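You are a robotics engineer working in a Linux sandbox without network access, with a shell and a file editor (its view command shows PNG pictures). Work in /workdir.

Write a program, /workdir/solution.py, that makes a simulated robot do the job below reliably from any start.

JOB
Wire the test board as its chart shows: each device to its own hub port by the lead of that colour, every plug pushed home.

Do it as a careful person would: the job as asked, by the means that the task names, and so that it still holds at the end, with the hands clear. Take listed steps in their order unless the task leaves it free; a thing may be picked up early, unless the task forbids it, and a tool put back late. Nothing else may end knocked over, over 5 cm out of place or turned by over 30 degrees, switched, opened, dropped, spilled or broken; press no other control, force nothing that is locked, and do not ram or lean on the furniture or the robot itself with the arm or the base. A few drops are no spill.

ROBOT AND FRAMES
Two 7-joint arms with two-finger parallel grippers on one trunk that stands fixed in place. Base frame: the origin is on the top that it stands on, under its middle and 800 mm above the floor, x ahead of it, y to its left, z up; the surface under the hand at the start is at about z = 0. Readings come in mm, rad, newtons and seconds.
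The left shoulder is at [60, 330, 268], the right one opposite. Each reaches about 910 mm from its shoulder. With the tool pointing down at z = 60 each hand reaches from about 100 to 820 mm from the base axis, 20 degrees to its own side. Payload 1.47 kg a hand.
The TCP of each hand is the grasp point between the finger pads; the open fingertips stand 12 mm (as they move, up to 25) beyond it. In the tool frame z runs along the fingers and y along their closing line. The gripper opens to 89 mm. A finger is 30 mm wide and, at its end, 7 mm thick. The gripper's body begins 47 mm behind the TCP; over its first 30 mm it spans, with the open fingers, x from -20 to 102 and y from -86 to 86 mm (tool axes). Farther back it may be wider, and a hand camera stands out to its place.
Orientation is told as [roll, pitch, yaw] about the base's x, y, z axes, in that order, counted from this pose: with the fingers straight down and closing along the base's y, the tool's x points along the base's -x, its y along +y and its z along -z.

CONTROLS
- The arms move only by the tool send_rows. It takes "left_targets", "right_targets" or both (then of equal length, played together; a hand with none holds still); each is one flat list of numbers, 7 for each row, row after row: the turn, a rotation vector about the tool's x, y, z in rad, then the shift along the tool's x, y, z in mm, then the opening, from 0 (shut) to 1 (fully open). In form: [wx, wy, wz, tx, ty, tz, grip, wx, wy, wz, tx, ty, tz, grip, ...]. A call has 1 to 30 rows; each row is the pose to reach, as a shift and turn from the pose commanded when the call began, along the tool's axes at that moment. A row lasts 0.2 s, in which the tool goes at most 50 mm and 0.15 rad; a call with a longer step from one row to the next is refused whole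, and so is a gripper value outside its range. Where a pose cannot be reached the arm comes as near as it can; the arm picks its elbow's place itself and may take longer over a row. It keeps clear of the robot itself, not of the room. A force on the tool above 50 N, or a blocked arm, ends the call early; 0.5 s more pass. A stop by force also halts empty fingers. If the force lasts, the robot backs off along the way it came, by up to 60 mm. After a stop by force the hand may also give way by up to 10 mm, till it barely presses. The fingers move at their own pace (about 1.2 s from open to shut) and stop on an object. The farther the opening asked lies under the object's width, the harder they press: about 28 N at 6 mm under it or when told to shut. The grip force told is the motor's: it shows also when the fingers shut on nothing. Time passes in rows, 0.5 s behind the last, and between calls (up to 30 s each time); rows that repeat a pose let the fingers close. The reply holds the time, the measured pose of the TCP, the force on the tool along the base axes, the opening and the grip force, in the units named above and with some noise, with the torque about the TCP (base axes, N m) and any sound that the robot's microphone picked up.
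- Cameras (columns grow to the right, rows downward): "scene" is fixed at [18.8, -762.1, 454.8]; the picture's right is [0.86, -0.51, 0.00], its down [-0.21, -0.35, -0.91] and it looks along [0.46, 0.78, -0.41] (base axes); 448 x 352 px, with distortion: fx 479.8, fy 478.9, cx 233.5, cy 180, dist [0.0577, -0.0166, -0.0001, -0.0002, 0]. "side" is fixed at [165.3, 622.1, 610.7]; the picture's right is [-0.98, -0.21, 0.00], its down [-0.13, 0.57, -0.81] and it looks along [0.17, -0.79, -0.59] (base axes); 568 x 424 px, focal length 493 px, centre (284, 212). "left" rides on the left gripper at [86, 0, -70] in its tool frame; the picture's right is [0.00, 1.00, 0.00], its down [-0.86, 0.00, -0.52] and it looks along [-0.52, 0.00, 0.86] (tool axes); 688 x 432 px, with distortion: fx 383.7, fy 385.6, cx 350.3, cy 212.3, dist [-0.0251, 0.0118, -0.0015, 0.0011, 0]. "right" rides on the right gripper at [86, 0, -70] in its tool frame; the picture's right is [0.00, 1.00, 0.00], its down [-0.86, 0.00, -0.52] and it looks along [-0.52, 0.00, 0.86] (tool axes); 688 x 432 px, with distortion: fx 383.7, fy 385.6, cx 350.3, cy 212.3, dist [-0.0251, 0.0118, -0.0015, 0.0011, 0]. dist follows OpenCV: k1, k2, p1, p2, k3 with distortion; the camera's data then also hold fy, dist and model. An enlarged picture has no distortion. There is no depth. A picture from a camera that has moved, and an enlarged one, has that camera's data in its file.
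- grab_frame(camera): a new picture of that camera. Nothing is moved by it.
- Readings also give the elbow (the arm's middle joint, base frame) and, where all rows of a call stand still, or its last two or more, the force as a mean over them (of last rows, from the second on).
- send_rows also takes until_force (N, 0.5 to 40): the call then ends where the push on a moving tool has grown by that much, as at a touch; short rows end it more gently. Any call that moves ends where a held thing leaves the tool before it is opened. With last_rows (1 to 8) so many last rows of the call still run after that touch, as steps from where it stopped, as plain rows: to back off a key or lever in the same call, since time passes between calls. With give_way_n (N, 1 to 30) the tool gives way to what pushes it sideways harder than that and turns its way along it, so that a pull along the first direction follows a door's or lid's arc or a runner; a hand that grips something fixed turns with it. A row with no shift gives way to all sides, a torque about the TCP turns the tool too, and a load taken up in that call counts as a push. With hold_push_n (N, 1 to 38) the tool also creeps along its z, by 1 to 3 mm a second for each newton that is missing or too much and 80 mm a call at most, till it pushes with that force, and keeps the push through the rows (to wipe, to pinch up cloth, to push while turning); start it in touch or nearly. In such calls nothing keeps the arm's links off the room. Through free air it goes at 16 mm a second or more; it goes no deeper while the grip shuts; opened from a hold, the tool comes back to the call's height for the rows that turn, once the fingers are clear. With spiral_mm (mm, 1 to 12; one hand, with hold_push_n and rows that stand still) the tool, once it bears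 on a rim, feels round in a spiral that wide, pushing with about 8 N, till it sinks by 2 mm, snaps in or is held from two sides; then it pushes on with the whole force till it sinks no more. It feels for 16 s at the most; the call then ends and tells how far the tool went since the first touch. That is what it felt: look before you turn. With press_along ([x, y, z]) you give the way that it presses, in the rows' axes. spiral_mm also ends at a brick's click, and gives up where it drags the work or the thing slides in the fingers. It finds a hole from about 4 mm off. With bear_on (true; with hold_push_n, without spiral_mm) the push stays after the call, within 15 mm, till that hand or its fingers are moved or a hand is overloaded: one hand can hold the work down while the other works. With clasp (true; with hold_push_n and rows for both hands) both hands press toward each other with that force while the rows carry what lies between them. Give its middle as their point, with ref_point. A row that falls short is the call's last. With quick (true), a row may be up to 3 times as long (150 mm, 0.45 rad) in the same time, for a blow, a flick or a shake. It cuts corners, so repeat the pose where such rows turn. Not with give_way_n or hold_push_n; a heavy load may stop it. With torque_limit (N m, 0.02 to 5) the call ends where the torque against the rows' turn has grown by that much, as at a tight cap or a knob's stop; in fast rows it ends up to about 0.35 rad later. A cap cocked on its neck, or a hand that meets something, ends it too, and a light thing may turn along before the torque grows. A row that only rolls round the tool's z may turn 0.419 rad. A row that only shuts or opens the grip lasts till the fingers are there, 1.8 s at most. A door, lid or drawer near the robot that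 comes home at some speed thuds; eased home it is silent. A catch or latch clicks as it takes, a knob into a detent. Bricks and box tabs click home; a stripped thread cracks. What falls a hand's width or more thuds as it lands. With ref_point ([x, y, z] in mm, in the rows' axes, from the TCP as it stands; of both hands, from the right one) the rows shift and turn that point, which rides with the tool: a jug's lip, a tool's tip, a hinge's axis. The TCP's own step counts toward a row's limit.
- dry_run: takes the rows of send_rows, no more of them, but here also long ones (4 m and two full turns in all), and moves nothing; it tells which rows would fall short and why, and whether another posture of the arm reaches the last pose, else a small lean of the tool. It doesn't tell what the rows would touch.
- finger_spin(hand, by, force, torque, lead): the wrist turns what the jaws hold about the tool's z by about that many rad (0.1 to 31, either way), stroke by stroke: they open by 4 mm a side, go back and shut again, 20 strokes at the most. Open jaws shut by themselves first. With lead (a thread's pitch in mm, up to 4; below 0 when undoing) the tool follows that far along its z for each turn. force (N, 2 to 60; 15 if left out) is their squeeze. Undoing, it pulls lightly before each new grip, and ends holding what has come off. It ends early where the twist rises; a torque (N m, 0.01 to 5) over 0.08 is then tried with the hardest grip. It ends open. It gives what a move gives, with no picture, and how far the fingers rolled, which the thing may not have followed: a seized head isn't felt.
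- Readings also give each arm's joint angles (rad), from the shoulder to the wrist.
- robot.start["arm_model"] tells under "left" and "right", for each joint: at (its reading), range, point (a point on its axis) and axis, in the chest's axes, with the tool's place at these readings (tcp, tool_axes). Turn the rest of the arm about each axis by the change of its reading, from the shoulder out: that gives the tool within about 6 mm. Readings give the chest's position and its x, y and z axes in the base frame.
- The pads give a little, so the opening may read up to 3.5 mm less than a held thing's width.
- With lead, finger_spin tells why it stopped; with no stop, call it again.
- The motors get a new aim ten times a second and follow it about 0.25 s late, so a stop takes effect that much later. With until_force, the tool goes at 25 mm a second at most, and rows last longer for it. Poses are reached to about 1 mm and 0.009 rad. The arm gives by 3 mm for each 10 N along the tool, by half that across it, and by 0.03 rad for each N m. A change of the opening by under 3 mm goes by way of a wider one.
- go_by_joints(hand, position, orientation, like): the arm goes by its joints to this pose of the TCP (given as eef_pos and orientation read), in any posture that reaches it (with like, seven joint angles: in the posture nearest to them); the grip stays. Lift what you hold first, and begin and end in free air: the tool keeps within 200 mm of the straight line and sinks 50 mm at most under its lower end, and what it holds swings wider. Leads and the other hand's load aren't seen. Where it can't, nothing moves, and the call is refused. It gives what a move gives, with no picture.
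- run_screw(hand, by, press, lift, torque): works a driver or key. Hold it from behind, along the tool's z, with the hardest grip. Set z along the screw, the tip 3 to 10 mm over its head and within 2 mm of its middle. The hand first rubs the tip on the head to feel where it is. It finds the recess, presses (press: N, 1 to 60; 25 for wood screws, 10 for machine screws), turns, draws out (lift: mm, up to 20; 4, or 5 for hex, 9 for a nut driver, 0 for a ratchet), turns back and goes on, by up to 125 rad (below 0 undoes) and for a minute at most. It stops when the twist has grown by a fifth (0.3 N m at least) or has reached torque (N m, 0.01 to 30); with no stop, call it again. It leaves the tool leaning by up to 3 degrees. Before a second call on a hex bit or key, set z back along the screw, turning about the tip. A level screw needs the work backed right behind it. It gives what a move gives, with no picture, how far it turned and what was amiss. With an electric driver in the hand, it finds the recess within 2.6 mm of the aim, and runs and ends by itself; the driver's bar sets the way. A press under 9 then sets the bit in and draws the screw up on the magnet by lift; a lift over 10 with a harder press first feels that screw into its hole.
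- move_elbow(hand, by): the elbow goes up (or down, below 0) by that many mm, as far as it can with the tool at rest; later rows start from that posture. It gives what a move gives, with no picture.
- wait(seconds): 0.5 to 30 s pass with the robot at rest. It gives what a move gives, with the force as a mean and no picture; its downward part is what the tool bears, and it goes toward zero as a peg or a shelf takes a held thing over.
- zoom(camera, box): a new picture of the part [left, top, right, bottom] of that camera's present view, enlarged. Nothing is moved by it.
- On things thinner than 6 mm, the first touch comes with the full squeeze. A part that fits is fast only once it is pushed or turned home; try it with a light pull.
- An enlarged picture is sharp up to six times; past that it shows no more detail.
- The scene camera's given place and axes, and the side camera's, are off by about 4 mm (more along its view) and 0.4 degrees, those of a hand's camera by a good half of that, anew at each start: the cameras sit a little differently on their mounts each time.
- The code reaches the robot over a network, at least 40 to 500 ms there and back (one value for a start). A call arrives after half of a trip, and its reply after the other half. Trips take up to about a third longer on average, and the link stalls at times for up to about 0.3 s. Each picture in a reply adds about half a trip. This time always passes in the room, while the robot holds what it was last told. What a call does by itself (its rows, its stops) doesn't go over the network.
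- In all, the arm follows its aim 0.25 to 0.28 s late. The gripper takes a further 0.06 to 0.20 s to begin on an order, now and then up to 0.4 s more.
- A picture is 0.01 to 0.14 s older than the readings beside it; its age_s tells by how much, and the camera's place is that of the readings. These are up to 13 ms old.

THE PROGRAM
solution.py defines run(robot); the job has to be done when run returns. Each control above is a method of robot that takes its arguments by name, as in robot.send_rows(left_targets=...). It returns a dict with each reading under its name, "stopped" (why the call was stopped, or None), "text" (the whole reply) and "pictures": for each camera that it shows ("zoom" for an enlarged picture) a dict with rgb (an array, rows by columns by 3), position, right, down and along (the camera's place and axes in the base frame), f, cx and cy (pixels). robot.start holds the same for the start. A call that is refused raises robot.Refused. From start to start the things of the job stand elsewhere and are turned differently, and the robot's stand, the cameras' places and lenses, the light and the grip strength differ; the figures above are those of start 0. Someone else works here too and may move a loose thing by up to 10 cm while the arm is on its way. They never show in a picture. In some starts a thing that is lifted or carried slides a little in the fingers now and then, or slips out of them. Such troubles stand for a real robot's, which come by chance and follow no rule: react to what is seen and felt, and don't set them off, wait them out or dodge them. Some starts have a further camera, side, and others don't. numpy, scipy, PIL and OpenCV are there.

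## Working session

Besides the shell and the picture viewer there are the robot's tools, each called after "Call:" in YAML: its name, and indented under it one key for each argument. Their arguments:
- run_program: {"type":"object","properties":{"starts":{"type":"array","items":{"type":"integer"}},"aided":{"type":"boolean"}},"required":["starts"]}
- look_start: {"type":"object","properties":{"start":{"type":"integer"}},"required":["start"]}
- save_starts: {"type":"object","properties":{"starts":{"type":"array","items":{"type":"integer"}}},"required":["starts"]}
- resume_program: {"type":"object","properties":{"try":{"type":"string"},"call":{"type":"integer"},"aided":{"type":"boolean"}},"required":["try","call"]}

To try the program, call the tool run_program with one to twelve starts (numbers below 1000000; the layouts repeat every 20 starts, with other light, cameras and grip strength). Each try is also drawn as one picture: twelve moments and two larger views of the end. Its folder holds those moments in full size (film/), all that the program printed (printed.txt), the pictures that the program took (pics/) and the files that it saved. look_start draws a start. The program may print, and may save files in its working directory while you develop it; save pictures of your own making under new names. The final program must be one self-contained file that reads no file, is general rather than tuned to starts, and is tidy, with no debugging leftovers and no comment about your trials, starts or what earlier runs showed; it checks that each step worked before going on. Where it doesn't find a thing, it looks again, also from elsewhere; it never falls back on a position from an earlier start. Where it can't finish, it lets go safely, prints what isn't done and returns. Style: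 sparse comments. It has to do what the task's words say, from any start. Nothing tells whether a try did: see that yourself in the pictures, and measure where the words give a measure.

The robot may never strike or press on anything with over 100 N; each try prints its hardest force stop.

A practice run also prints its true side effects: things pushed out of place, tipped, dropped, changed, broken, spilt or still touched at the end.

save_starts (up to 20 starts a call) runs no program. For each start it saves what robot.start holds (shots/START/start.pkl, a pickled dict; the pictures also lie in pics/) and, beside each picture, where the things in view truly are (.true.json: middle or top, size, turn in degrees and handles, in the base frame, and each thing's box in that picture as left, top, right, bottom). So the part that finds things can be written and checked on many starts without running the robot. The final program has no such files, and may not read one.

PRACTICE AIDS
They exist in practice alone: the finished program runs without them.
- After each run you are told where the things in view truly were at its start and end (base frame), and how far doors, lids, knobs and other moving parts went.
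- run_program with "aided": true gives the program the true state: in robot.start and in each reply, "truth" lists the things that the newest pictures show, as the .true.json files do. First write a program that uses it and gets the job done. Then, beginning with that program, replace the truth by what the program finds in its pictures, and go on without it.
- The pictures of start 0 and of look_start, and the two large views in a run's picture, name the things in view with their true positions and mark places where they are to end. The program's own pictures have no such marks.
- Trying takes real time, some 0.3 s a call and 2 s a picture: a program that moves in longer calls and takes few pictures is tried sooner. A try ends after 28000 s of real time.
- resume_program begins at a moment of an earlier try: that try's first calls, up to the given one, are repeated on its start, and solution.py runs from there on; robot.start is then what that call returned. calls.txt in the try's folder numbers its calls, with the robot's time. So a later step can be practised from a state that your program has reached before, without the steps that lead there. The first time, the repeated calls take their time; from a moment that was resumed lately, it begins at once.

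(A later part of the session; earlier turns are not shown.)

View /workdir/v/a.png

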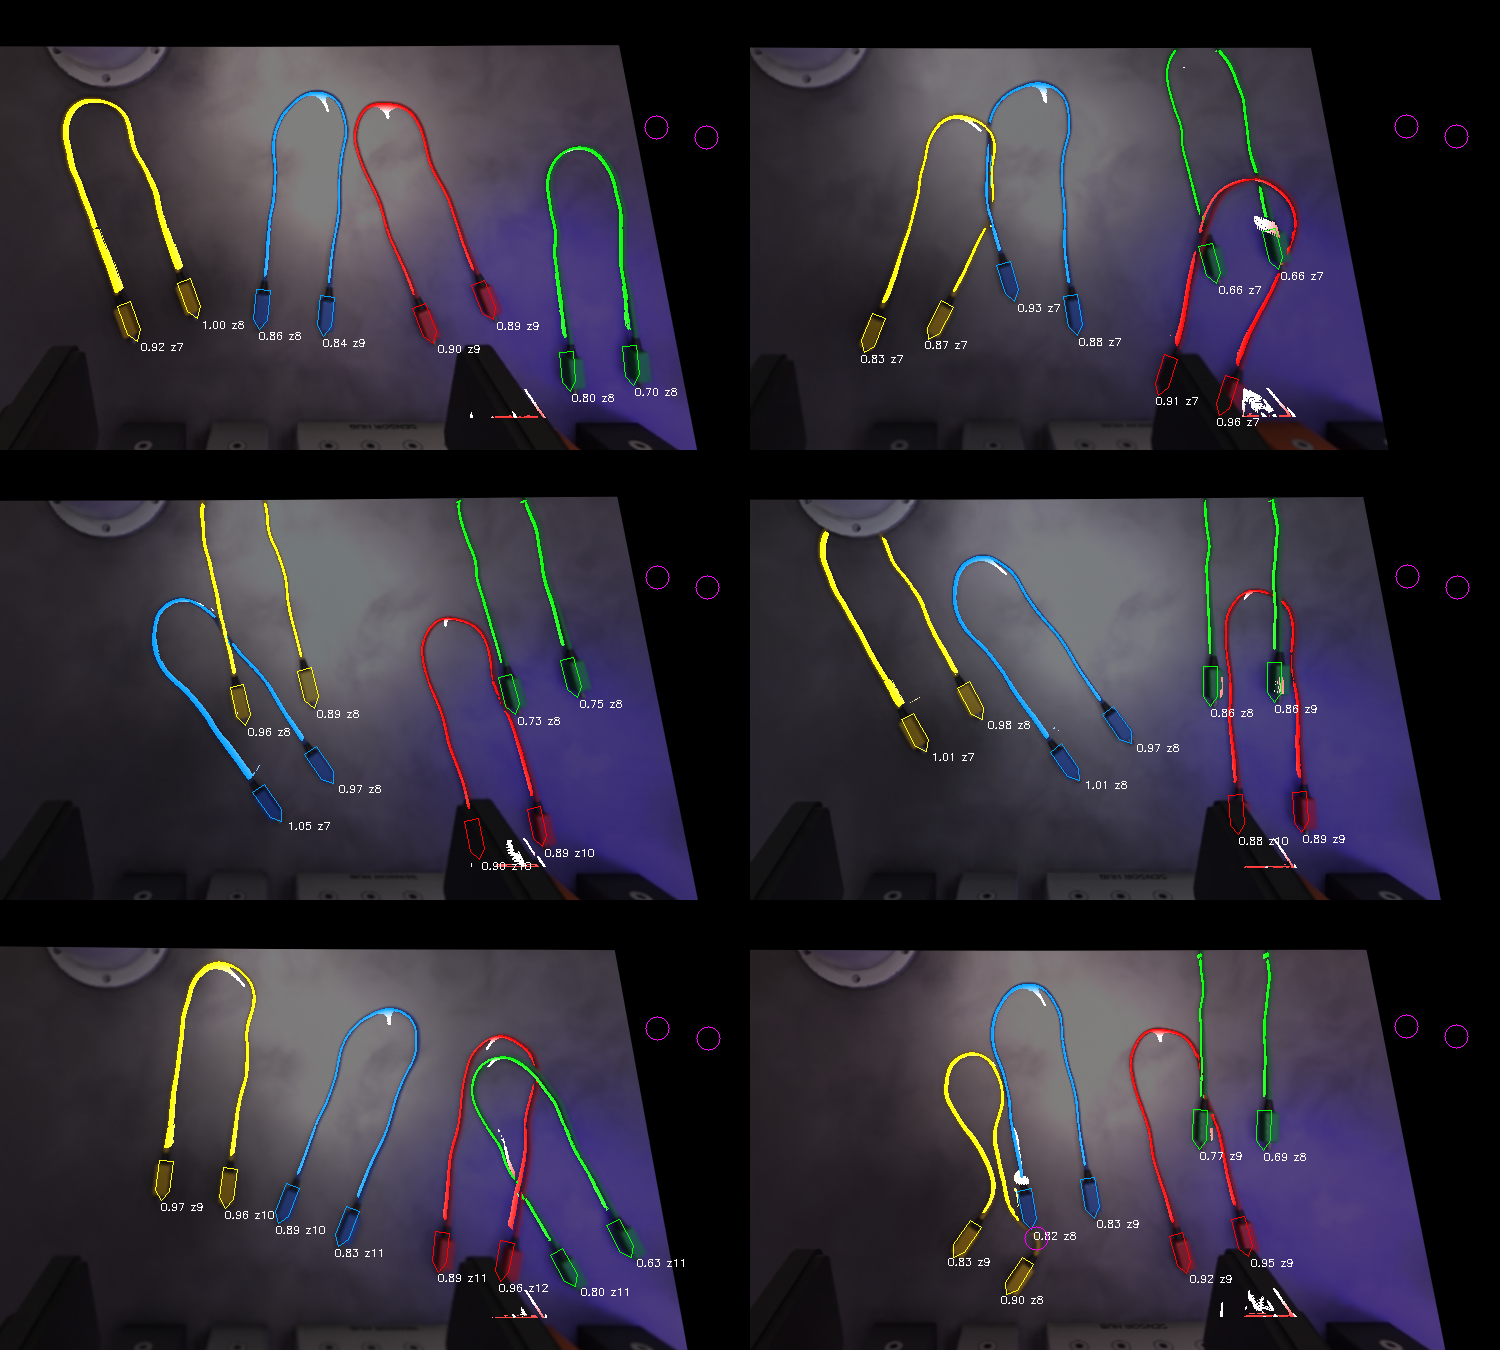

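```bash
cd /workdir && ls -la . src dev runs | head -100 && cat src/a_head.py
```

```text
.:
total 40
drwxr-xr-x  9 agent agent 4096 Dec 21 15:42 .
drwxr-xr-x 22 root  root  4096 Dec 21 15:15 ..
drwxr-xr-x  2 agent agent 4096 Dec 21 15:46 dev
drwxr-xr-x  2 agent agent 4096 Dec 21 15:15 pics
drwxr-xr-x 13 agent agent 4096 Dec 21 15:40 runs
drwxr-xr-x 22 agent agent 4096 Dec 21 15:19 shots
-rw-r--r--  1 agent agent 3406 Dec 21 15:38 solution.py
drwxr-xr-x  2 agent agent 4096 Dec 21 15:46 src
drwxr-xr-x  3 agent agent 4096 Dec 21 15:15 start0
drwxr-xr-x  2 agent agent 4096 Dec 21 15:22 v

dev:
total 68
drwxr-xr-x 2 agent agent 4096 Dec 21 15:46 .
drwxr-xr-x 9 agent agent 4096 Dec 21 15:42 ..
-rw-r--r-- 1 agent agent  751 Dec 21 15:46 draw.py
-rw-r--r-- 1 agent agent 1171 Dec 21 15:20 e1.py
-rw-r--r-- 1 agent agent 1375 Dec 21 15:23 e2.py
-rw-r--r-- 1 agent agent 1867 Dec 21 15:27 e3.py
-rw-r--r-- 1 agent agent 1578 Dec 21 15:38 e4.py
-rw-r--r-- 1 agent agent 1694 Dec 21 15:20 lib0.py
-rw-r--r-- 1 agent agent 1828 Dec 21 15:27 lib1.py
-rw-r--r-- 1 agent agent  718 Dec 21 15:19 mont.py
-rw-r--r-- 1 agent agent  752 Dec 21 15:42 off.py
-rw-r--r-- 1 agent agent  670 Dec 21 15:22 show.py
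-rw-r--r-- 1 agent agent 2297 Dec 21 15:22 t1.py
-rw-r--r-- 1 agent agent  490 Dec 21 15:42 t2.py
-rw-r--r-- 1 agent agent 1609 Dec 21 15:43 t3.py
-rw-r--r-- 1 agent agent 1042 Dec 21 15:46 t4.py
-rw-r--r-- 1 agent agent 1384 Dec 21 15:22 vis0.py

runs:
total 52
drwxr-xr-x 13 agent agent 4096 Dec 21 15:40 .
drwxr-xr-x  9 agent agent 4096 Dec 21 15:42 ..
drwxr-xr-x  4 agent agent 4096 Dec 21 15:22 002_start0
drwxr-xr-x  4 agent agent 4096 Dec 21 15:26 003_start0
drwxr-xr-x  4 agent agent 4096 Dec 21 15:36 004_start0
drwxr-xr-x  4 agent agent 4096 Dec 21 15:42 005_start1
drwxr-xr-x  4 agent agent 4096 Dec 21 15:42 005_start13
drwxr-xr-x  4 agent agent 4096 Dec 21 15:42 005_start14
drwxr-xr-x  4 agent agent 4096 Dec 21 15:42 005_start16
drwxr-xr-x  4 agent agent 4096 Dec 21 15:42 005_start17
drwxr-xr-x  4 agent agent 4096 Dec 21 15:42 005_start3
drwxr-xr-x  4 agent agent 4096 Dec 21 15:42 005_start5
drwxr-xr-x  4 agent agent 4096 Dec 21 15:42 005_start9

src:
total 36
drwxr-xr-x 2 agent agent  4096 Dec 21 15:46 .
drwxr-xr-x 9 agent agent  4096 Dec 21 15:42 ..
-rw-r--r-- 1 agent agent  4434 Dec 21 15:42 a_head.py
-rw-r--r-- 1 agent agent  8053 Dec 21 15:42 b_board.py
-rw-r--r-- 1 agent agent 10769 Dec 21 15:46 c_table.py
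"""Wires the test board as its chart shows.

The right hand finds the sockets, calibrates its camera on them and reads the chart. Then it takes the
plugs one by one from the table and pushes each home, in an order that keeps loose plugs uncovered.
Lengths are in mm, angles in rad.
"""
import itertools

import cv2
import numpy as np
from scipy import ndimage
from scipy.optimize import least_squares, linear_sum_assignment, minimize
from scipy.spatial import cKDTree
from scipy.spatial.transform import Rotation

UP = np.array([0., 0., 1.])
TOOL_DOWN = np.diag([-1., 1., -1.])
CAMERA_AT = np.array([86., 0., -70.])
CAMERA_TILT = 0.544
FULL_OPENING = 89.
FINGERTIP = 25.
COLOURS = ("red", "yellow", "green", "blue")

# A plug, along its axis from the middle of its body.
HALF_WIDTH, HALF_BODY, PIN_TIP, SLEEVE_END = 7., 15., 25., -27.
LEAD_LENGTH = 410.
HOLE_RADIUS, RING_RADIUS, USUAL_SOCKET_HEIGHT = 3.3, 8.5, 40.


class Trouble(Exception):
    pass


def tool_axes(roll=0., pitch=0., yaw=0.):
    return Rotation.from_euler("xyz", [roll, pitch, yaw]).as_matrix() @ TOOL_DOWN


def heading(yaw):
    return np.array([np.cos(yaw), np.sin(yaw), 0.])


def wrap(angle):
    return (angle + np.pi) % (2 * np.pi) - np.pi


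class View:
    """A hand camera's picture; `mount` is the shift and turn of the camera against its given place."""

    def __init__(self, picture, tool_at, tool, mount=np.zeros(6)):
        self.picture, self.tool_at, self.tool = picture, tool_at, tool
        self.rgb = np.ascontiguousarray(picture["rgb"][..., :3])
        u, _, vt = np.linalg.svd(np.array([picture["right"], picture["down"], picture["along"]], float))
        self.axes = u @ vt @ Rotation.from_rotvec(tool @ mount[3:]).as_matrix().T
        self.at = np.asarray(picture["position"], float) + tool @ mount[:3]
        self.focal = np.array([picture["f"], picture.get("fy", picture["f"])], float)
        self.centre = np.array([picture["cx"], picture["cy"]], float)
        self.dist = np.array(picture.get("dist", np.zeros(5)), float)

    def remounted(self, mount):
        return View(self.picture, self.tool_at, self.tool, mount)

    def project(self, points):
        q = (np.asarray(points, float) - self.at) @ self.axes.T
        depth = np.maximum(q[..., 2], 1.)
        x, y = np.clip(q[..., 0] / depth, -2, 2), np.clip(q[..., 1] / depth, -2, 2)
        k1, k2, p1, p2, k3 = self.dist
        r = x * x + y * y
        gain = 1 + r * (k1 + r * (k2 + r * k3))
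        bent = [x * gain + 2 * p1 * x * y + p2 * (r + 2 * x * x), y * gain + 2 * p2 * x * y + p1 * (r + 2 * y * y)]
        return np.stack(bent, -1) * self.focal + self.centre

    def rays(self, pixels):
        flat = (np.asarray(pixels, float).reshape(-1, 1, 2) - self.centre) / self.focal
        flat = cv2.undistortPoints(flat, np.eye(3), self.dist).reshape(-1, 2)
        return np.c_[flat, np.ones(len(flat))] @ self.axes

    def at_height(self, pixels, z):
        rays = self.rays(pixels)
        return self.at + rays * ((z - self.at[2]) / rays[:, 2:])

    def sees(self, points, margin=0.):
        pixels = self.project(points)
        size = np.array(self.rgb.shape[1::-1]) - 1.
        return np.all((pixels >= margin) & (pixels <= size - margin), -1)

    def sample(self, points, image=None):
        """The picture, or an image of its size, at a 2D array of points in space."""
        pixels = self.project(points).astype(np.float32)
        return cv2.remap(self.rgb if image is None else image, pixels[..., 0], pixels[..., 1], cv2.INTER_LINEAR)

    def box_round(self, points):
        pixels = self.project(points)
        size = self.rgb.shape[1::-1]
        return [int(v) for v in np.r_[np.clip(pixels.min(0), 0, size), np.clip(pixels.max(0), 0, size)]]


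def upright_plane(middle, yaw, half_width, below, above, step):
    """Points of an upright plane that faces against `yaw`, laid out as one sees it from the front."""
    right = np.arange(-half_width, half_width + step / 2, step)
    up = np.arange(above, -below - step / 2, -step)
    return middle - right[None, :, None] * heading(yaw + np.pi / 2) + up[:, None, None] * UP


def brightness(rgb):
    return rgb.astype(np.float32) @ np.array([.35, .5, .15], np.float32)


def peaks(score, least, spacing):
    rows, cols = np.nonzero((score == ndimage.maximum_filter(score, spacing)) & (score > least))
    order = np.argsort(-score[rows, cols])
    return rows[order], cols[order]
```

```bash
cd /workdir && cat src/b_board.py
```

```text
def socket_likeness(grey, step):
    """Correlation of a front view with a dark hole in a light ring."""
    n = int(RING_RADIUS / step) + 1
    radius = np.hypot(*np.mgrid[-n:n + 1, -n:n + 1]) * step
    weight = (radius < RING_RADIUS - 1.2) / np.maximum(radius, HOLE_RADIUS)
    weight = (weight / weight.sum()).astype(np.float32)
    pattern = np.clip((radius - HOLE_RADIUS) / 2.4 + .5, 0, 1)
    pattern -= (pattern * weight).sum()
    pattern /= np.sqrt((pattern ** 2 * weight).sum())
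    mean = cv2.filter2D(grey, -1, weight)
    spread = np.maximum(cv2.filter2D(grey * grey, -1, weight) - mean ** 2, 0) + (.1 * mean + 2) ** 2
    return cv2.filter2D(grey, -1, (pattern * weight).astype(np.float32)) / np.sqrt(spread)


def find_socket_row(view):
    """Rough places of the best straight row of sockets, from left to right."""
    best, best_total = np.zeros((0, 3)), 0.
    for ahead in (215., 245., 280., 320., 365.):
        middle = np.array([view.at[0] + ahead, view.at[1], USUAL_SOCKET_HEIGHT])
        plane = upright_plane(middle, 0., 420., 110., 90., .7)
        score = socket_likeness(brightness(view.sample(plane)), .7) * view.sees(plane, 6)
        rows, cols = (index[:30] for index in peaks(score, .55, 25))
        if len(rows) < 4:
            continue
        spots = view.at_height(view.project(plane[rows, cols]), USUAL_SOCKET_HEIGHT)
        for a, b in itertools.combinations(spots, 2):
            run = b - a
            if abs(run[1]) < 100 or abs(run[0]) > .6 * abs(run[1]):
                continue
            on_line = np.nonzero(abs((spots - a) @ np.cross(UP, run)) < 3 * np.linalg.norm(run))[0][:8]
            total = (score[rows, cols][on_line] - .4).sum()
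            if total > best_total:
                best, best_total = spots[on_line], total
    return best[np.argsort(-best[:, 1])]


def sight_socket(view, near, yaw, reach=11.):
    """The pixel of the socket that lies near the given point, or None."""
    step = .25
    plane = upright_plane(near, yaw, reach + 9, reach + 9, reach + 9, step)
    score = socket_likeness(brightness(view.sample(plane)), step)
    edge = int(9 / step)
    inner = score[edge:-edge, edge:-edge]
    row, col = np.array(np.unravel_index(inner.argmax(), inner.shape)) + edge
    if score[row, col] < .7 or not view.sees(plane[row - 30:row + 31:30, col - 30:col + 31:30], 1).all():
        return None
    top = np.clip(score[row - 4:row + 5, col - 4:col + 5] - score[row, col] + .04, 0, None)
    return view.project((plane[row - 4:row + 5, col - 4:col + 5] * top[..., None]).sum((0, 1)) / top.sum())


def row_yaw(sockets):
    run = sockets[0] - sockets[-1]
    return float(np.arctan2(-run[0], run[1]))


def adjust(views, sockets, mount):
    """Fits the sockets' places and the camera's mount to all sightings; also gives their mean miss in px."""
    yaw = row_yaw(sockets)
    sightings = []
    for view in views:
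        pixels = [sight_socket(view.remounted(mount), socket, yaw) for socket in sockets]
        seen = [i for i, pixel in enumerate(pixels) if pixel is not None]
        if seen:
            sightings.append((view, seen, np.array([pixels[i] for i in seen])))
    counts = np.bincount([i for _, seen, _ in sightings for i in seen], minlength=len(sockets))

    def misses(values):
        places = values[6:].reshape(-1, 3)
        return [(view.remounted(values[:6]).project(places[seen]) - pixels).ravel() for view, seen, pixels in sightings]

    def residuals(values):
        places = values[6:].reshape(-1, 3)
        off_row = places - places.mean(0)
        return np.r_[np.concatenate(misses(values)) / .25, values[:3] / 2.5, values[3:6] / .005,
                     off_row @ heading(row_yaw(places)) / .5, off_row[:, 2] / .5, (places - sockets).ravel() / 50]

    if not sightings:
        return sockets, mount, counts, np.inf
    scale = np.r_[np.ones(3), np.full(3, .003), np.ones(sockets.size)]
    fit = least_squares(residuals, np.r_[mount, sockets.ravel()], x_scale=scale, loss="soft_l1", f_scale=2.).x
    return fit[6:].reshape(-1, 3), fit[:6], counts, float(np.abs(np.concatenate(misses(fit))).mean())


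def hub_ports(sockets):
    """Indices of the four sockets that stand closest together."""
    first = min(range(len(sockets) - 3), key=lambda i: np.linalg.norm(sockets[i + 3] - sockets[i]))
    return list(range(first, first + 4))


def last_letter(grey):
    """The rightmost letter in a front view of dark print, scaled to a square."""
    ink = grey < (np.percentile(grey, 3) + np.percentile(grey, 80)) / 2
    labels, _ = ndimage.label(ink, np.ones((3, 3)))
    letters = [(rows, cols) for rows, cols in ndimage.find_objects(labels)
               if .3 * len(grey) < rows.stop - rows.start < .95 * len(grey)
               and .5 < (cols.stop - cols.start) / (rows.stop - rows.start) < 1.3]
    if not letters:
        raise Trouble("a port's letter can't be read")
    letter = cv2.resize(grey[max(letters, key=lambda box: box[1].start)], (20, 20), interpolation=cv2.INTER_AREA)
    letter = cv2.GaussianBlur(letter, (0, 0), 1.)
    return (letter - letter.mean()) / letter.std()


def tone(patch, white):
    """Lightness and warmth of a patch against a white one."""
    logs = np.log(np.median(patch.reshape(-1, 3), 0) + 8.) - np.log(np.median(white.reshape(-1, 3), 0) + 8.)
    return np.array([logs.mean(), logs[0] - logs[2]])


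def chart_rows(view, sockets):
    """For each colour, the two ends of its line on the chart, on a plane behind the sockets."""
    yaw = row_yaw(sockets)
    plane = upright_plane(sockets.mean(0) + 90 * heading(yaw), yaw, 300., -50., 380., 1.)
    shares = colour_shares(view.sample(plane))
    rows = {}
    for colour, share in zip(COLOURS, shares):
        labels, _ = ndimage.label(ndimage.binary_opening(share > .5, np.ones((2, 9))))
        lines = [(r, c) for r, c in ndimage.find_objects(labels) if c.stop - c.start > 5.5 * (r.stop - r.start)
                 and c.stop - c.start > 80]
        if lines:
            r, c = max(lines, key=lambda box: box[1].stop - box[1].start)
            rows[colour] = plane[(r.start + r.stop) // 2, [c.start, c.stop - 1]]
    if len(rows) < len(COLOURS) or np.ptp([(ends - sockets[0]) @ heading(yaw + np.pi / 2)
                                           for ends in rows.values()], axis=0).max() > 8:
        raise Trouble("the chart's four lines aren't all in view")
    return rows


def read_chart(rows, chart_view, letters_view, hub_view, row_view, sockets):
    """For each colour, the indices of its hub port and of its device's socket."""
    yaw = row_yaw(sockets)
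    left = heading(yaw + np.pi / 2)
    ports = hub_ports(sockets)
    devices = [i for i in range(len(sockets)) if i not in ports]
    on_hub = [last_letter(brightness(hub_view.sample(upright_plane(sockets[i] + 21 * UP, yaw, 15, 11.5, 11.5, .25))))
              for i in ports]
    face = lambda i: row_view.sample(upright_plane(sockets[i] - 17 * UP, yaw, 14, 4, 4, 1.))
    device_tones = [tone(face(i), np.stack([face(p) for p in ports])) for i in devices]
    port_cost, device_cost = [], []
    for colour in COLOURS:
        start, end = rows[colour]
        unit = np.linalg.norm(end - start) / 130
        label = upright_plane(start + 22 * unit * left, yaw, 19 * unit, 11 * unit, 11 * unit, .25)
        letter = last_letter(brightness(letters_view.sample(label)))
        port_cost.append([1 - (letter * other).mean() for other in on_hub])
        tag = chart_view.sample(upright_plane(end - 60 * unit * left, yaw, 55 * unit, 12 * unit, 12 * unit, 1.))
        tag_tone = tone(tag, chart_view.sample(label[::4, ::4]))
        device_cost.append([((tag_tone - other) ** 2).sum() for other in device_tones])
    port_of, device_of = (linear_sum_assignment(np.array(cost))[1] for cost in (port_cost, device_cost))
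    if max(port_cost[row][port] for row, port in enumerate(port_of)) > .45:
        raise Trouble("the chart's letters don't match the hub's")
    return {colour: (ports[p], devices[d]) for colour, p, d in zip(COLOURS, port_of, device_of)}
```

```bash
cd /workdir && cat src/c_table.py
```

```text
def ramp(value, low, high):
    return np.clip((value - low) / (high - low), 0, 1)


def colour_shares(rgb):
    """How much each pixel shows of each lead colour."""
    smooth = cv2.GaussianBlur(rgb.astype(np.float32), (0, 0), .7)
    top = smooth.max(-1) + 15
    rg, gb = (smooth[..., 0] - smooth[..., 1]) / top, (smooth[..., 1] - smooth[..., 2]) / top
    red = ramp(rg, .2, .55) * ramp(gb, .2, .1)
    yellow = ramp(gb, .02, .36) * ramp(rg, .44, .34) * ramp(rg, -.2, -.1)
    green = ramp(rg, 0., -.34) * ramp(gb - rg, -.05, .1)
    blue = ramp(rg, .05, -.11) * ramp(gb, -.1, -.3) * ramp(rg - gb, .03, .13)
    # Green on a violet table has a blue fringe.
    blue *= 1 - cv2.dilate(ramp(green, .2, .5), np.ones((5, 5)))
    return np.stack([red, yellow, green, blue])


def inside_hull(outline, pixels):
    """How much of each pixel lies within the convex hull of the outline."""
    hull = cv2.convexHull(outline.astype(np.float32))[:, 0]
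    edges = np.roll(hull, -1, 0) - hull
    normals = edges[:, ::-1] * np.float32([1, -1]) / np.maximum(np.hypot(*edges.T), 1e-6)[:, None]
    return np.clip(.5 - (pixels @ normals.T - (hull * normals).sum(1)).max(1) / 1.5, 0, 1)


def box_corners(low, high):
    return np.array(list(itertools.product(*zip(low, high))), float)


def rod(start, start_radius, end, end_radius):
    turns = np.linspace(0, 2 * np.pi, 12, endpoint=False)
    return np.concatenate([np.c_[np.full(12, x), radius * np.cos(turns), radius * np.sin(turns)]
                           for x, radius in ((start, start_radius), (end, end_radius))])


BODY = np.concatenate([box_corners(-half, half) for half in [HALF_BODY, HALF_WIDTH, HALF_WIDTH] - 1.1 * (1 - np.eye(3))])
SLEEVE = rod(-HALF_BODY, 5.2, SLEEVE_END, 3.4)
CABLE_STUB = rod(SLEEVE_END, 2.2, SLEEVE_END - 9, 2.2)


class Plug:
    """A plug by the middle of its body; `rise` lifts the pin."""

    def __init__(self, colour, at, yaw, rise=0., match=0.):
        self.colour, self.at, self.yaw, self.rise, self.match = colour, np.array(at, float), wrap(yaw), rise, match
        along = heading(yaw) * np.cos(rise) + UP * np.sin(rise)
        self.axes = np.array([along, heading(yaw + np.pi / 2), UP * np.cos(rise) - heading(yaw) * np.sin(rise)])

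    def place(self, points):
        return self.at + np.asarray(points, float) @ self.axes

    def point(self, along):
        return self.at + along * self.axes[0]


class ColourView:
    """A view's lead colours, and which of its pixels the fingers leave free."""

    def __init__(self, view, opening):
        self.view, self.shares = view, colour_shares(view.rgb)
        self.free = np.ones(view.rgb.shape[:2], np.float32)
        reach = FINGERTIP if opening < 60 else 14.
        for side in (-1, 1):
            finger = box_corners([-16, side * opening / 2, -40], [17, side * (opening / 2 + 12), reach])
            links = box_corners([-16, side * opening / 2, -40], [17, side * (opening / 2 + 40), reach - 40])
            outline = view.project(view.tool_at + np.r_[finger, links] @ view.tool.T)
            cv2.fillConvexPoly(self.free, cv2.convexHull(outline.astype(np.int32)), 0.)

    def blank(self, plug):
        """Takes a known plug out of what is left to explain."""
        outline = self.view.project(plug.place(box_corners([SLEEVE_END + 3, -8.5, -8.5], [HALF_BODY + 2, 8.5, 8.5])))
        cv2.fillConvexPoly(self.free, cv2.convexHull(outline.round().astype(np.int32)), 0.)

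    def matcher(self, near, slack):
        """A function that tells how well a plug's outline fits the picture, and the weight of its verdict."""
        view, index = self.view, COLOURS.index(near.colour)
        left, top, right, bottom = view.box_round(near.at + box_corners([-38 - slack] * 2 + [-8], [38 + slack] * 2 + [10]))
        scale = view.focal[0] / np.linalg.norm(near.at - view.at)
        stride = max(1, int(scale / 1.3))
        rows, cols = (grid.ravel() for grid in np.mgrid[top:bottom:stride, left:right:stride])
        shares = self.shares[:, rows, cols]
        vote = (2 * shares[index] - 1) * (1 - np.delete(shares, index, 0).max(0)) * self.free[rows, cols]
        pixels = np.c_[cols, rows].astype(np.float32) / stride

        def match(plug):
            outline = view.project(plug.place(np.r_[BODY, SLEEVE, CABLE_STUB])) / stride
            close = np.all((pixels > outline.min(0) - 1) & (pixels < outline.max(0) + 1), 1)
            body, sleeve, cable = (inside_hull(part, pixels[close]) for part in np.split(outline, 3))
            if (view.at - plug.point(-HALF_BODY)) @ plug.axes[0] < 0:
                body = body * (1 - sleeve)
            return float(np.maximum(body, cable) @ vote[close]) / full

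        full = inside_hull(view.project(near.place(BODY)) / stride, pixels).sum() + 1
        return match, float(view.sees(near.at, 5) and self.free[tuple(view.project(near.at)[::-1].astype(int))])


def fit_plug(looks, near, any_yaw=False, slack=8.):
    """The plug pose near the given one that fits the looks best; it is taken to lie flat unless they object."""
    matchers = [match for match, weight in (look.matcher(near, slack) for look in looks) if weight]
    if not matchers:
        return Plug(near.colour, near.at, near.yaw)

    def pose(values):
        return Plug(near.colour, values[:3], values[3] / 15)

    def match(values):
        return np.mean([matcher(pose(values)) for matcher in matchers])

    def cost(values):
        lift = values[2] - HALF_WIDTH
        return (.02 if len(matchers) == 1 or lift < 0 else .002) * abs(lift) - match(values)

    def refine(start, budget):
        simplex = np.r_[[start], start + 2.5 * np.eye(4)]
        return minimize(cost, start, method="Nelder-Mead",
                        options=dict(initial_simplex=simplex, xatol=.15, fatol=.002, maxfev=budget))

    starts = [np.r_[near.at, 15 * near.yaw]]
    if any_yaw:
        best = min((np.r_[near.at, 15 * yaw] for yaw in np.arange(-np.pi, np.pi, np.pi / 12)), key=cost)
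        starts = [best, best + [0, 0, 0, 15 * np.pi]]
    best = refine(min((refine(start, 50) for start in starts), key=lambda fit: fit.fun).x, 120).x
    return Plug(near.colour, best[:3], best[3] / 15, match=match(best))


class Table:
    """What lies in front of the board: loose plugs, points of the cables, and small things."""

    def __init__(self, looks, board, seated):
        self.origin = board.middle[:2] - [440, 480]
        self.shape = (500, 960)
        self.cells = np.dstack([np.moveaxis(np.indices(self.shape), 0, -1) + self.origin, np.zeros(self.shape)])
        self.in_front = board.gap(self.cells) > 3
        self.looks = looks
        for look in looks:
            for plug in seated:
                look.blank(plug)
        self.plugs = [plug for colour in COLOURS for plug in
                      self.find_plugs(colour, 2 - sum(plug.colour == colour for plug in seated))]
        for look in looks:
            for plug in self.plugs:
                look.blank(plug)
        self.cables, self.things = {}, []
        for colour in COLOURS:
            self.trace(colour)

    def flat(self, look, image):
        return look.view.sample(self.cells, image)

    def lifted(self, flat, view, z):
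        """A picture laid flat on the table, as it would lie at height z."""
        gain = view.at[2] / (view.at[2] - z)
        foot = (view.at[:2] - self.origin)[::-1]
        warp = np.c_[gain * np.eye(2), (1 - gain) * foot]
        return cv2.warpAffine(flat, warp, self.shape[::-1], flags=cv2.INTER_LINEAR | cv2.WARP_INVERSE_MAP)

    def layers(self, colour, blur, heights):
        """For each height, how well all looks agree that the colour is there."""
        index, flats = COLOURS.index(colour), []
        for look in self.looks:
            share = cv2.GaussianBlur(self.flat(look, look.shares[index] * look.free), (0, 0), blur)
            known = look.free * (1 - np.delete(look.shares, index, 0).max(0))
            flats.append(np.dstack([np.log(share + .04), cv2.erode(self.flat(look, known), np.ones((3, 3)))]))
        for z in heights:
            stack = np.array([self.lifted(flat, look.view, z) for flat, look in zip(flats, self.looks)])
            witnesses = stack[..., 1].sum(0)
            agreed = np.exp((stack[..., 0] * stack[..., 1]).sum(0) / (witnesses + 1e-6))
            yield agreed * self.in_front * (witnesses > (.5 if z < 10 else 1.5))

    def find_plugs(self, colour, wanted):
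        if not wanted:
            return []
        heights = (9., 22., 36.)
        thick = np.array(list(self.layers(colour, 3.5, heights))) - np.float32([0, .03, .06])[:, None, None]
        level, thick = thick.argmax(0), cv2.GaussianBlur(thick.max(0), (0, 0), 2.5)
        found = []
        for row, col in list(zip(*peaks(thick, .45, 15)))[:wanted + 3]:
            near = Plug(colour, self.cells[row, col] + (heights[level[row, col]] - 2) * UP, 0.)
            if all(np.linalg.norm((near.at - other.at)[:2]) > 12 for other in found):
                found.append(fit_plug(self.looks, near, any_yaw=True))
            if sum(plug.match > .8 for plug in found) >= wanted:
                break
        kept = []
        for plug in sorted(found, key=lambda plug: -plug.match):
            if plug.match > .45 and all(np.linalg.norm((plug.at - other.at)[:2]) > 12 for other in kept):
                kept.append(plug)
        return kept[:wanted]

    def trace(self, colour):
        best, height = np.zeros(self.shape, np.float32), np.zeros(self.shape, np.float32)
        heights = np.arange(2., 60., 3.)
        for z, layer in zip(heights, self.layers(colour, 1.4, heights)):
            layer = layer * (1 - .002 * z)
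            height[layer > best] = z
            best = np.maximum(best, layer)
        found = best > .36
        labels, count = ndimage.label(ndimage.binary_dilation(found, iterations=8))
        for label, box in enumerate(ndimage.find_objects(labels), 1):
            part = found[box] & (labels[box] == label)
            spots = self.cells[box][part]
            if np.ptp(spots, axis=0).max() < 34 and ndimage.distance_transform_edt(part).max() > 4.2:
                self.things.append(spots.mean(0))
                found[box] &= ~part
        ridge = found & (best > .9 * cv2.dilate(best, np.ones((5, 5))))
        self.cables[colour] = self.cells[ridge] + height[ridge][:, None] * UP


class Board:
    def __init__(self, sockets):
        self.sockets, self.yaw, self.middle = sockets, row_yaw(sockets), sockets.mean(0)
        self.inward, self.left = heading(self.yaw), heading(self.yaw + np.pi / 2)

    def gap(self, points):
        return (self.middle - points) @ self.inward

    def home(self, colour, socket):
        return Plug(colour, self.sockets[socket] - HALF_BODY * self.inward, self.yaw)
```

```bash
cd /workdir && cat dev/lib1.py; echo ------; cat dev/e4.py; echo ------; cat dev/off.py; echo -----; cat dev/draw.py; echo -----; cat dev/show.py; echo -----; cat dev/t2.py; echo ----; cat dev/t4.py
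```

```text
import numpy as np, pickle, time
from scipy.spatial.transform import Rotation as Rot
R0 = np.diag([-1., 1., -1.])
def rot(roll=0, pitch=0, yaw=0):
    return Rot.from_euler('xyz', [roll, pitch, yaw]).as_matrix() @ R0
class Arm:
    def __init__(s, robot, h):
        s.r = robot; s.h=h; s.last = robot.start; s.g = float(np.clip(s.last[h+'_grip_width']/89,0,1)); s.sync()
    def sync(s):
        s.p,s.R=s.pose()
    def pose(s):
        return np.array(s.last[s.h + '_eef_pos'], float), rot(*s.last[s.h + '_orientation'])
    def move(s, p=None, R=None, g=None, step=40., hold=0, quiet=False, **kw):
        h=s.h
        p = s.p if p is None else np.array(p, float)
        R = s.R if R is None else R
        if g is not None: s.g = g
        d = s.R.T @ (p - s.p); w = Rot.from_matrix(s.R.T @ R).as_rotvec()
        n = int(max(1, np.ceil(np.linalg.norm(d) / step), np.ceil(np.linalg.norm(w) / .13)))
        n = min(n,30-hold)
        rows = [list(w * k / n) + list(d * k / n) + [s.g] for k in range(1, n + 1)]
        rows += [rows[-1]] * hold
        L=s.last = s.r.send_rows(**{h + '_targets': [float(v) for r in rows for v in r]}, **kw)
        m,Rm=s.pose()
        extra=[l for l in L['text'].split('\n') if not l.startswith(('left','right','chest','t:'))]
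        if not quiet or extra: print(np.round(p,1),'err',np.round(m-p,1),np.round(Rot.from_matrix(Rm@R.T).as_rotvec()*1000),'F',L.get(h+'_mean force',L[h+'_wrist_force']),'w',L[h+'_grip_width'],'t',L['t'],extra or '')
        if L['stopped'] or 'hold_push_n' in kw: s.sync()
        else: s.p,s.R=p,R
        return L
    def snap(s, cam=None, box=None):
        cam=cam or s.h
        r = s.r.grab_frame(camera=cam) if box is None else s.r.zoom(camera=cam, box=box)
        s.truth=r.get('truth')
        return r['pictures'][cam if box is None else 'zoom']
------
def look(a,cam,target,up=0.):
    cam=np.array(cam,float); d=np.array(target,float)-cam
    yaw=np.arctan2(d[1],d[0]); el=np.arctan2(-d[2],np.hypot(d[0],d[1]))
    R=rot(0,-(np.pi/2-el-0.5437)-up,yaw)
    a.move(cam-R@[86,0,-70],R,step=48)
    print(a.last['right_joint angles'],a.last['right_elbow'])
    a.snap()
def run(robot):
    l=Arm(robot,'left'); a=Arm(robot,'right')
    l.move([300,420,420],rot(),step=48)
    look(a,[180,-80,330],[455,-80,40])
    look(a,[200,-80,370],[550,-80,240],.15)
    look(a,[240,-60,200],[455,-60,40],.08)
    look(a,[270,90,190],[455,-20,40],.08)
    look(a,[290,100,270],[455,100,40],.08)
    a.move([270,90,330],rot(0,.33,0),step=48); a.snap()
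    a.move([270,-170,330],rot(0,.33,0),step=48); a.snap()
    look(a,[290,-200,270],[455,-200,40],.08)
    look(a,[270,-210,190],[455,-120,40],.08)
    if abs(robot.start['right_eef_pos'][1]+194.9)<.3:
        for x in (260,330,400):
          for y in (-420,-340,-260,-150,0,200):
            out=[]
            for yaw in (-150,-90,-45,0,20,40,60,90):
                rows=[]
                for p,R in [([x,y,130],rot(0,0,np.radians(yaw/2))),([x,y,130],rot(0,0,np.radians(yaw))),([x,y,30],rot(0,0,np.radians(yaw)))]:
                    rows+=list(Rot.from_matrix(a.R.T@R).as_rotvec())+list(a.R.T@(p-a.p))+[.3]
                try: r=robot.dry_run(right_targets=[float(v) for v in rows])
                except robot.Refused as e: print(e); continue
                print('DRY',x,y,yaw,r['text'].replace('\n',' | '),[k for k in r if k not in ('text','pictures')] if yaw==0 and y==0 else '')
------
import sys,glob,json,os,pickle
sys.path.insert(0,'/workdir')
src=''.join(open(f).read() for f in sorted(glob.glob('/workdir/src/*.py')))
exec(compile(src,'sol','exec'))
M=np.array([[0,1,0],[-np.cos(.544),0,-np.sin(.544)],[-np.sin(.544),0,np.cos(.544)]])
def loadpic(f,mount=np.zeros(6)):
    p=json.load(open(f[:-4]+'.json')); p['rgb']=cv2.imread(f)[:,:,::-1].copy()
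    A=np.array([p['right'],p['down'],p['along']]); T=A.T@M
    return View(p,np.array(p['position'])-T@CAMERA_AT,T,mount)
def pics(d): return [f for f in sorted(glob.glob(d+'/pics/*.png')) if '000_' not in f]
def save(name,im): cv2.imwrite('/workdir/v/'+name+'.png',np.ascontiguousarray(im[...,::-1]) if im.ndim==3 else im)
np.set_printoptions(suppress=True,precision=2,linewidth=200)
-----
def draw_table(T,k=1):
    ims=[]
    im=T.flat(T.looks[len(T.looks)//2],T.looks[len(T.looks)//2].view.rgb)//2
    im=cv2.resize(im,None,fx=k,fy=k)
    C={'red':(255,0,0),'green':(0,255,0),'blue':(0,160,255),'yellow':(255,255,0)}
    px=lambda P: tuple(int(round(v*k)) for v in (P[:2]-T.origin)[::-1])
    for c,P in T.cables.items():
        for p in P:
            w=min(1,p[2]/40); x,y=px(p); im[y,x]=np.array(C[c])*(1-w)+255*w
    for p in T.plugs:
        cv2.polylines(im,[np.array([px(q) for q in p.place([[-15,-7,0],[15,-7,0],[25,0,0],[15,7,0],[-15,7,0]])])],True,C[p.colour])
        cv2.putText(im,'%.2f z%.0f'%(p.match,p.at[2]),px(p.point(35)),0,.35,(255,255,255))
    for t in T.things: cv2.circle(im,px(t),12*k,(255,0,255))
    return im
-----
import sys,cv2,numpy as np
# usage: show.py out cols scale files...
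out,cols,sc=sys.argv[1],int(sys.argv[2]),float(sys.argv[3])
ims=[cv2.imread(f) for f in sys.argv[4:]]
H,W=ims[0].shape[:2]
r=[]
for f,i in zip(sys.argv[4:],ims):
    k=min(W/i.shape[1],H/i.shape[0])*sc
    i=cv2.resize(i,None,fx=k,fy=k,interpolation=cv2.INTER_AREA if k<1 else cv2.INTER_CUBIC)
    c=np.zeros((int(H*sc)+1,int(W*sc)+1,3),np.uint8); c[:i.shape[0],:i.shape[1]]=i[:c.shape[0],:c.shape[1]]
    cv2.putText(c,f.split('/')[-1][:-4],(3,14),0,0.5,(0,255,255),1); r.append(c)
while len(r)%cols: r.append(r[0]*0)
cv2.imwrite(out,np.vstack([np.hstack(r[i:i+cols]) for i in range(0,len(r),cols)]))
-----
exec(open('dev/off.py').read())
import time
for d in sorted(glob.glob('runs/005_*')):
    V=[loadpic(f) for f in pics(d)]
    t=time.time(); S=find_socket_row(V[0]); print(d,len(S),S[:,0],S[:,1],time.time()-t)
    if len(S)<8: continue
    vs=[V[i] for i in (0,2,3,4,7,8)]
    m=np.zeros(6)
    for k in range(2):
        S,m,c,e=adjust(vs,S,m)
    print('   ',S.mean(0),S[:,1],m[:3],m[3:]*1000,c,round(e,3),round(row_yaw(S),4),time.time()-t)
    pickle.dump((S,m),open(d+'/cal.pkl','wb'))
----
exec(open('dev/off.py').read()); exec(open('dev/draw.py').read())
import time
ims=[]
for d in sorted(glob.glob('runs/005_*')):
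    i=int(d.split('start')[1])
    if i in(14,16): continue
    S,m=pickle.load(open(d+'/cal.pkl','rb')); V=[loadpic(f,m) for f in pics(d)]
    rows=chart_rows(V[1],S); print(read_chart(rows,V[1],V[1],V[2],V[0],S))
    t=time.time(); T=Table([ColourView(V[k],89) for k in(5,6,0)],Board(S),[]); print(d,time.time()-t,T.things)
    tr={}
    for f in glob.glob(f'shots/{i}/pics/*.true.json'):
        for t in json.load(open(f))['things']: tr[(t['name'],tuple(t['centre']))]=t
    out=[]
    for p in T.plugs:
        t=min((t for t in tr.values() if t['name']==p.colour+' plug'),key=lambda t:np.linalg.norm(p.at-t['centre']))
        out.append('%s %.2f %s %.0f'%(p.colour[0],p.match,np.round(p.point(-1)-t['centre']).astype(int),np.degrees(wrap(p.yaw-np.radians(t['yaw']+90)))))
    print('  ',' | '.join(out)); ims.append(draw_table(T)[20:470,100:850])
save('a',np.vstack([np.hstack(ims[k:k+2]) for k in(0,2,4)]))
```

```bash
cd /workdir && ls runs/005_start5/pics runs/004_start0 runs/004_start0/film; python3 dev/show.py v/a.png 3 0.75 $(ls runs/005_start5/pics/*.png | grep -v 000_); cat shots/5/pics/*scene.true.json | head -c 2500
```

```text
runs/004_start0:
calls.txt
film
film.png
pics
printed.txt
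solution.py

runs/004_start0/film:
00_0s.png
01_18s.png
02_35s.png
03_51s.png
04_68s.png
05_86s.png
06_112s.png
07_136s.png
08_171s.png
09_202s.png
10_239s.png
11_269s.png

runs/005_start5/pics:
000_left.json
000_left.png
000_right.json
000_right.png
000_scene.json
000_scene.png
000_side.json
000_side.png
003_right.json
003_right.png
006_right.json
006_right.png
008_right.json
008_right.png
010_right.json
010_right.png
013_right.json
013_right.png
015_right.json
015_right.png
017_right.json
017_right.png
020_right.json
020_right.png
022_right.json
022_right.png
{"time_s": 0.0, "things": [{"name": "green lead", "centre": [273.0, 91.0, 4.0], "corners": [[214.0, 32.0, 3.0], [378.0, 112.0, 7.0], [348.0, 169.0, 7.0], [192.0, 70.0, 6.0]], "top_z": 7.0, "box": [214, 290, 346, 321]}, {"name": "green plug", "centre": [369.0, 180.0, 7.0], "size": [14.0, 14.0, 52.0], "yaw": -63.0, "tilt": 90, "foot_top_z": [0.0, 14.0], "box": [184, 314, 222, 329]}, {"name": "green plug", "centre": [399.0, 123.0, 7.0], "size": [14.0, 14.0, 52.0], "yaw": -61.0, "tilt": 90, "foot_top_z": [0.0, 14.0], "box": [180, 293, 214, 307]}, {"name": "red lead", "centre": [261.0, 51.0, 4.0], "corners": [[358.0, 3.0, 7.0], [367.0, 68.0, 8.0], [186.0, 87.0, 2.0], [176.0, 43.0, 2.0]], "top_z": 8.0, "box": [229, 271, 361, 315]}, {"name": "red plug", "centre": [391.0, 64.0, 8.0], "size": [14.0, 14.0, 52.0], "yaw": -100.0, "tilt": 88, "foot_top_z": [0.0, 15.0], "box": [201, 277, 229, 291]}, {"name": "red plug", "centre": [381.0, 0.0, 7.0], "size": [14.0, 14.0, 52.0], "yaw": -97.0, "tilt": 90, "foot_top_z": [0.0, 14.0], "box": [219, 263, 248, 275]}, {"name": "blue lead", "centre": [227.0, -78.0, 3.0], "corners": [[312.0, -145.0, 7.0], [335.0, -85.0, 7.0], [156.0, -28.0, 2.0], [146.0, -66.0, 2.0]], "top_z": 7.0, "box": [270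, 244, 380, 284]}, {"name": "blue plug", "centre": [357.0, -93.0, 7.0], "size": [14.0, 14.0, 52.0], "yaw": -111.0, "tilt": 90, "foot_top_z": [0.0, 14.0], "box": [248, 246, 272, 258]}, {"name": "blue plug", "centre": [334.0, -153.0, 7.0], "size": [14.0, 14.0, 52.0], "yaw": -111.0, "tilt": 90, "foot_top_z": [0.0, 14.0], "box": [267, 238, 289, 248]}, {"name": "yellow lead", "centre": [188.0, -228.0, 3.0], "corners": [[286.0, -273.0, 7.0], [293.0, -209.0, 7.0], [111.0, -194.0, 2.0], [104.0, -238.0, 2.0]], "top_z": 7.0, "box": [303, 226, 405, 252]}, {"name": "yellow plug", "centre": [317.0, -212.0, 7.0], "size": [14.0, 14.0, 52.0], "yaw": -97.0, "tilt": 90, "foot_top_z": [0.0, 14.0], "box": [280, 229, 304, 239]}, {"name": "yellow plug", "centre": [309.0, -276.0, 7.0], "size": [14.0, 14.0, 52.0], "yaw": -97.0, "tilt": 90, "foot_top_z": [0.0, 14.0], "box": [289, 221, 311, 230]}, {"name": "blue chip capsule", "centre": [162.0, 215.0, 6.0], "size": [12.0, 12.0, 12.0], "yaw": 180.0, "tilt": 0, "foot_top_z": [0.0, 12.0], "box": [355, 357, 366, 363]}]}
```

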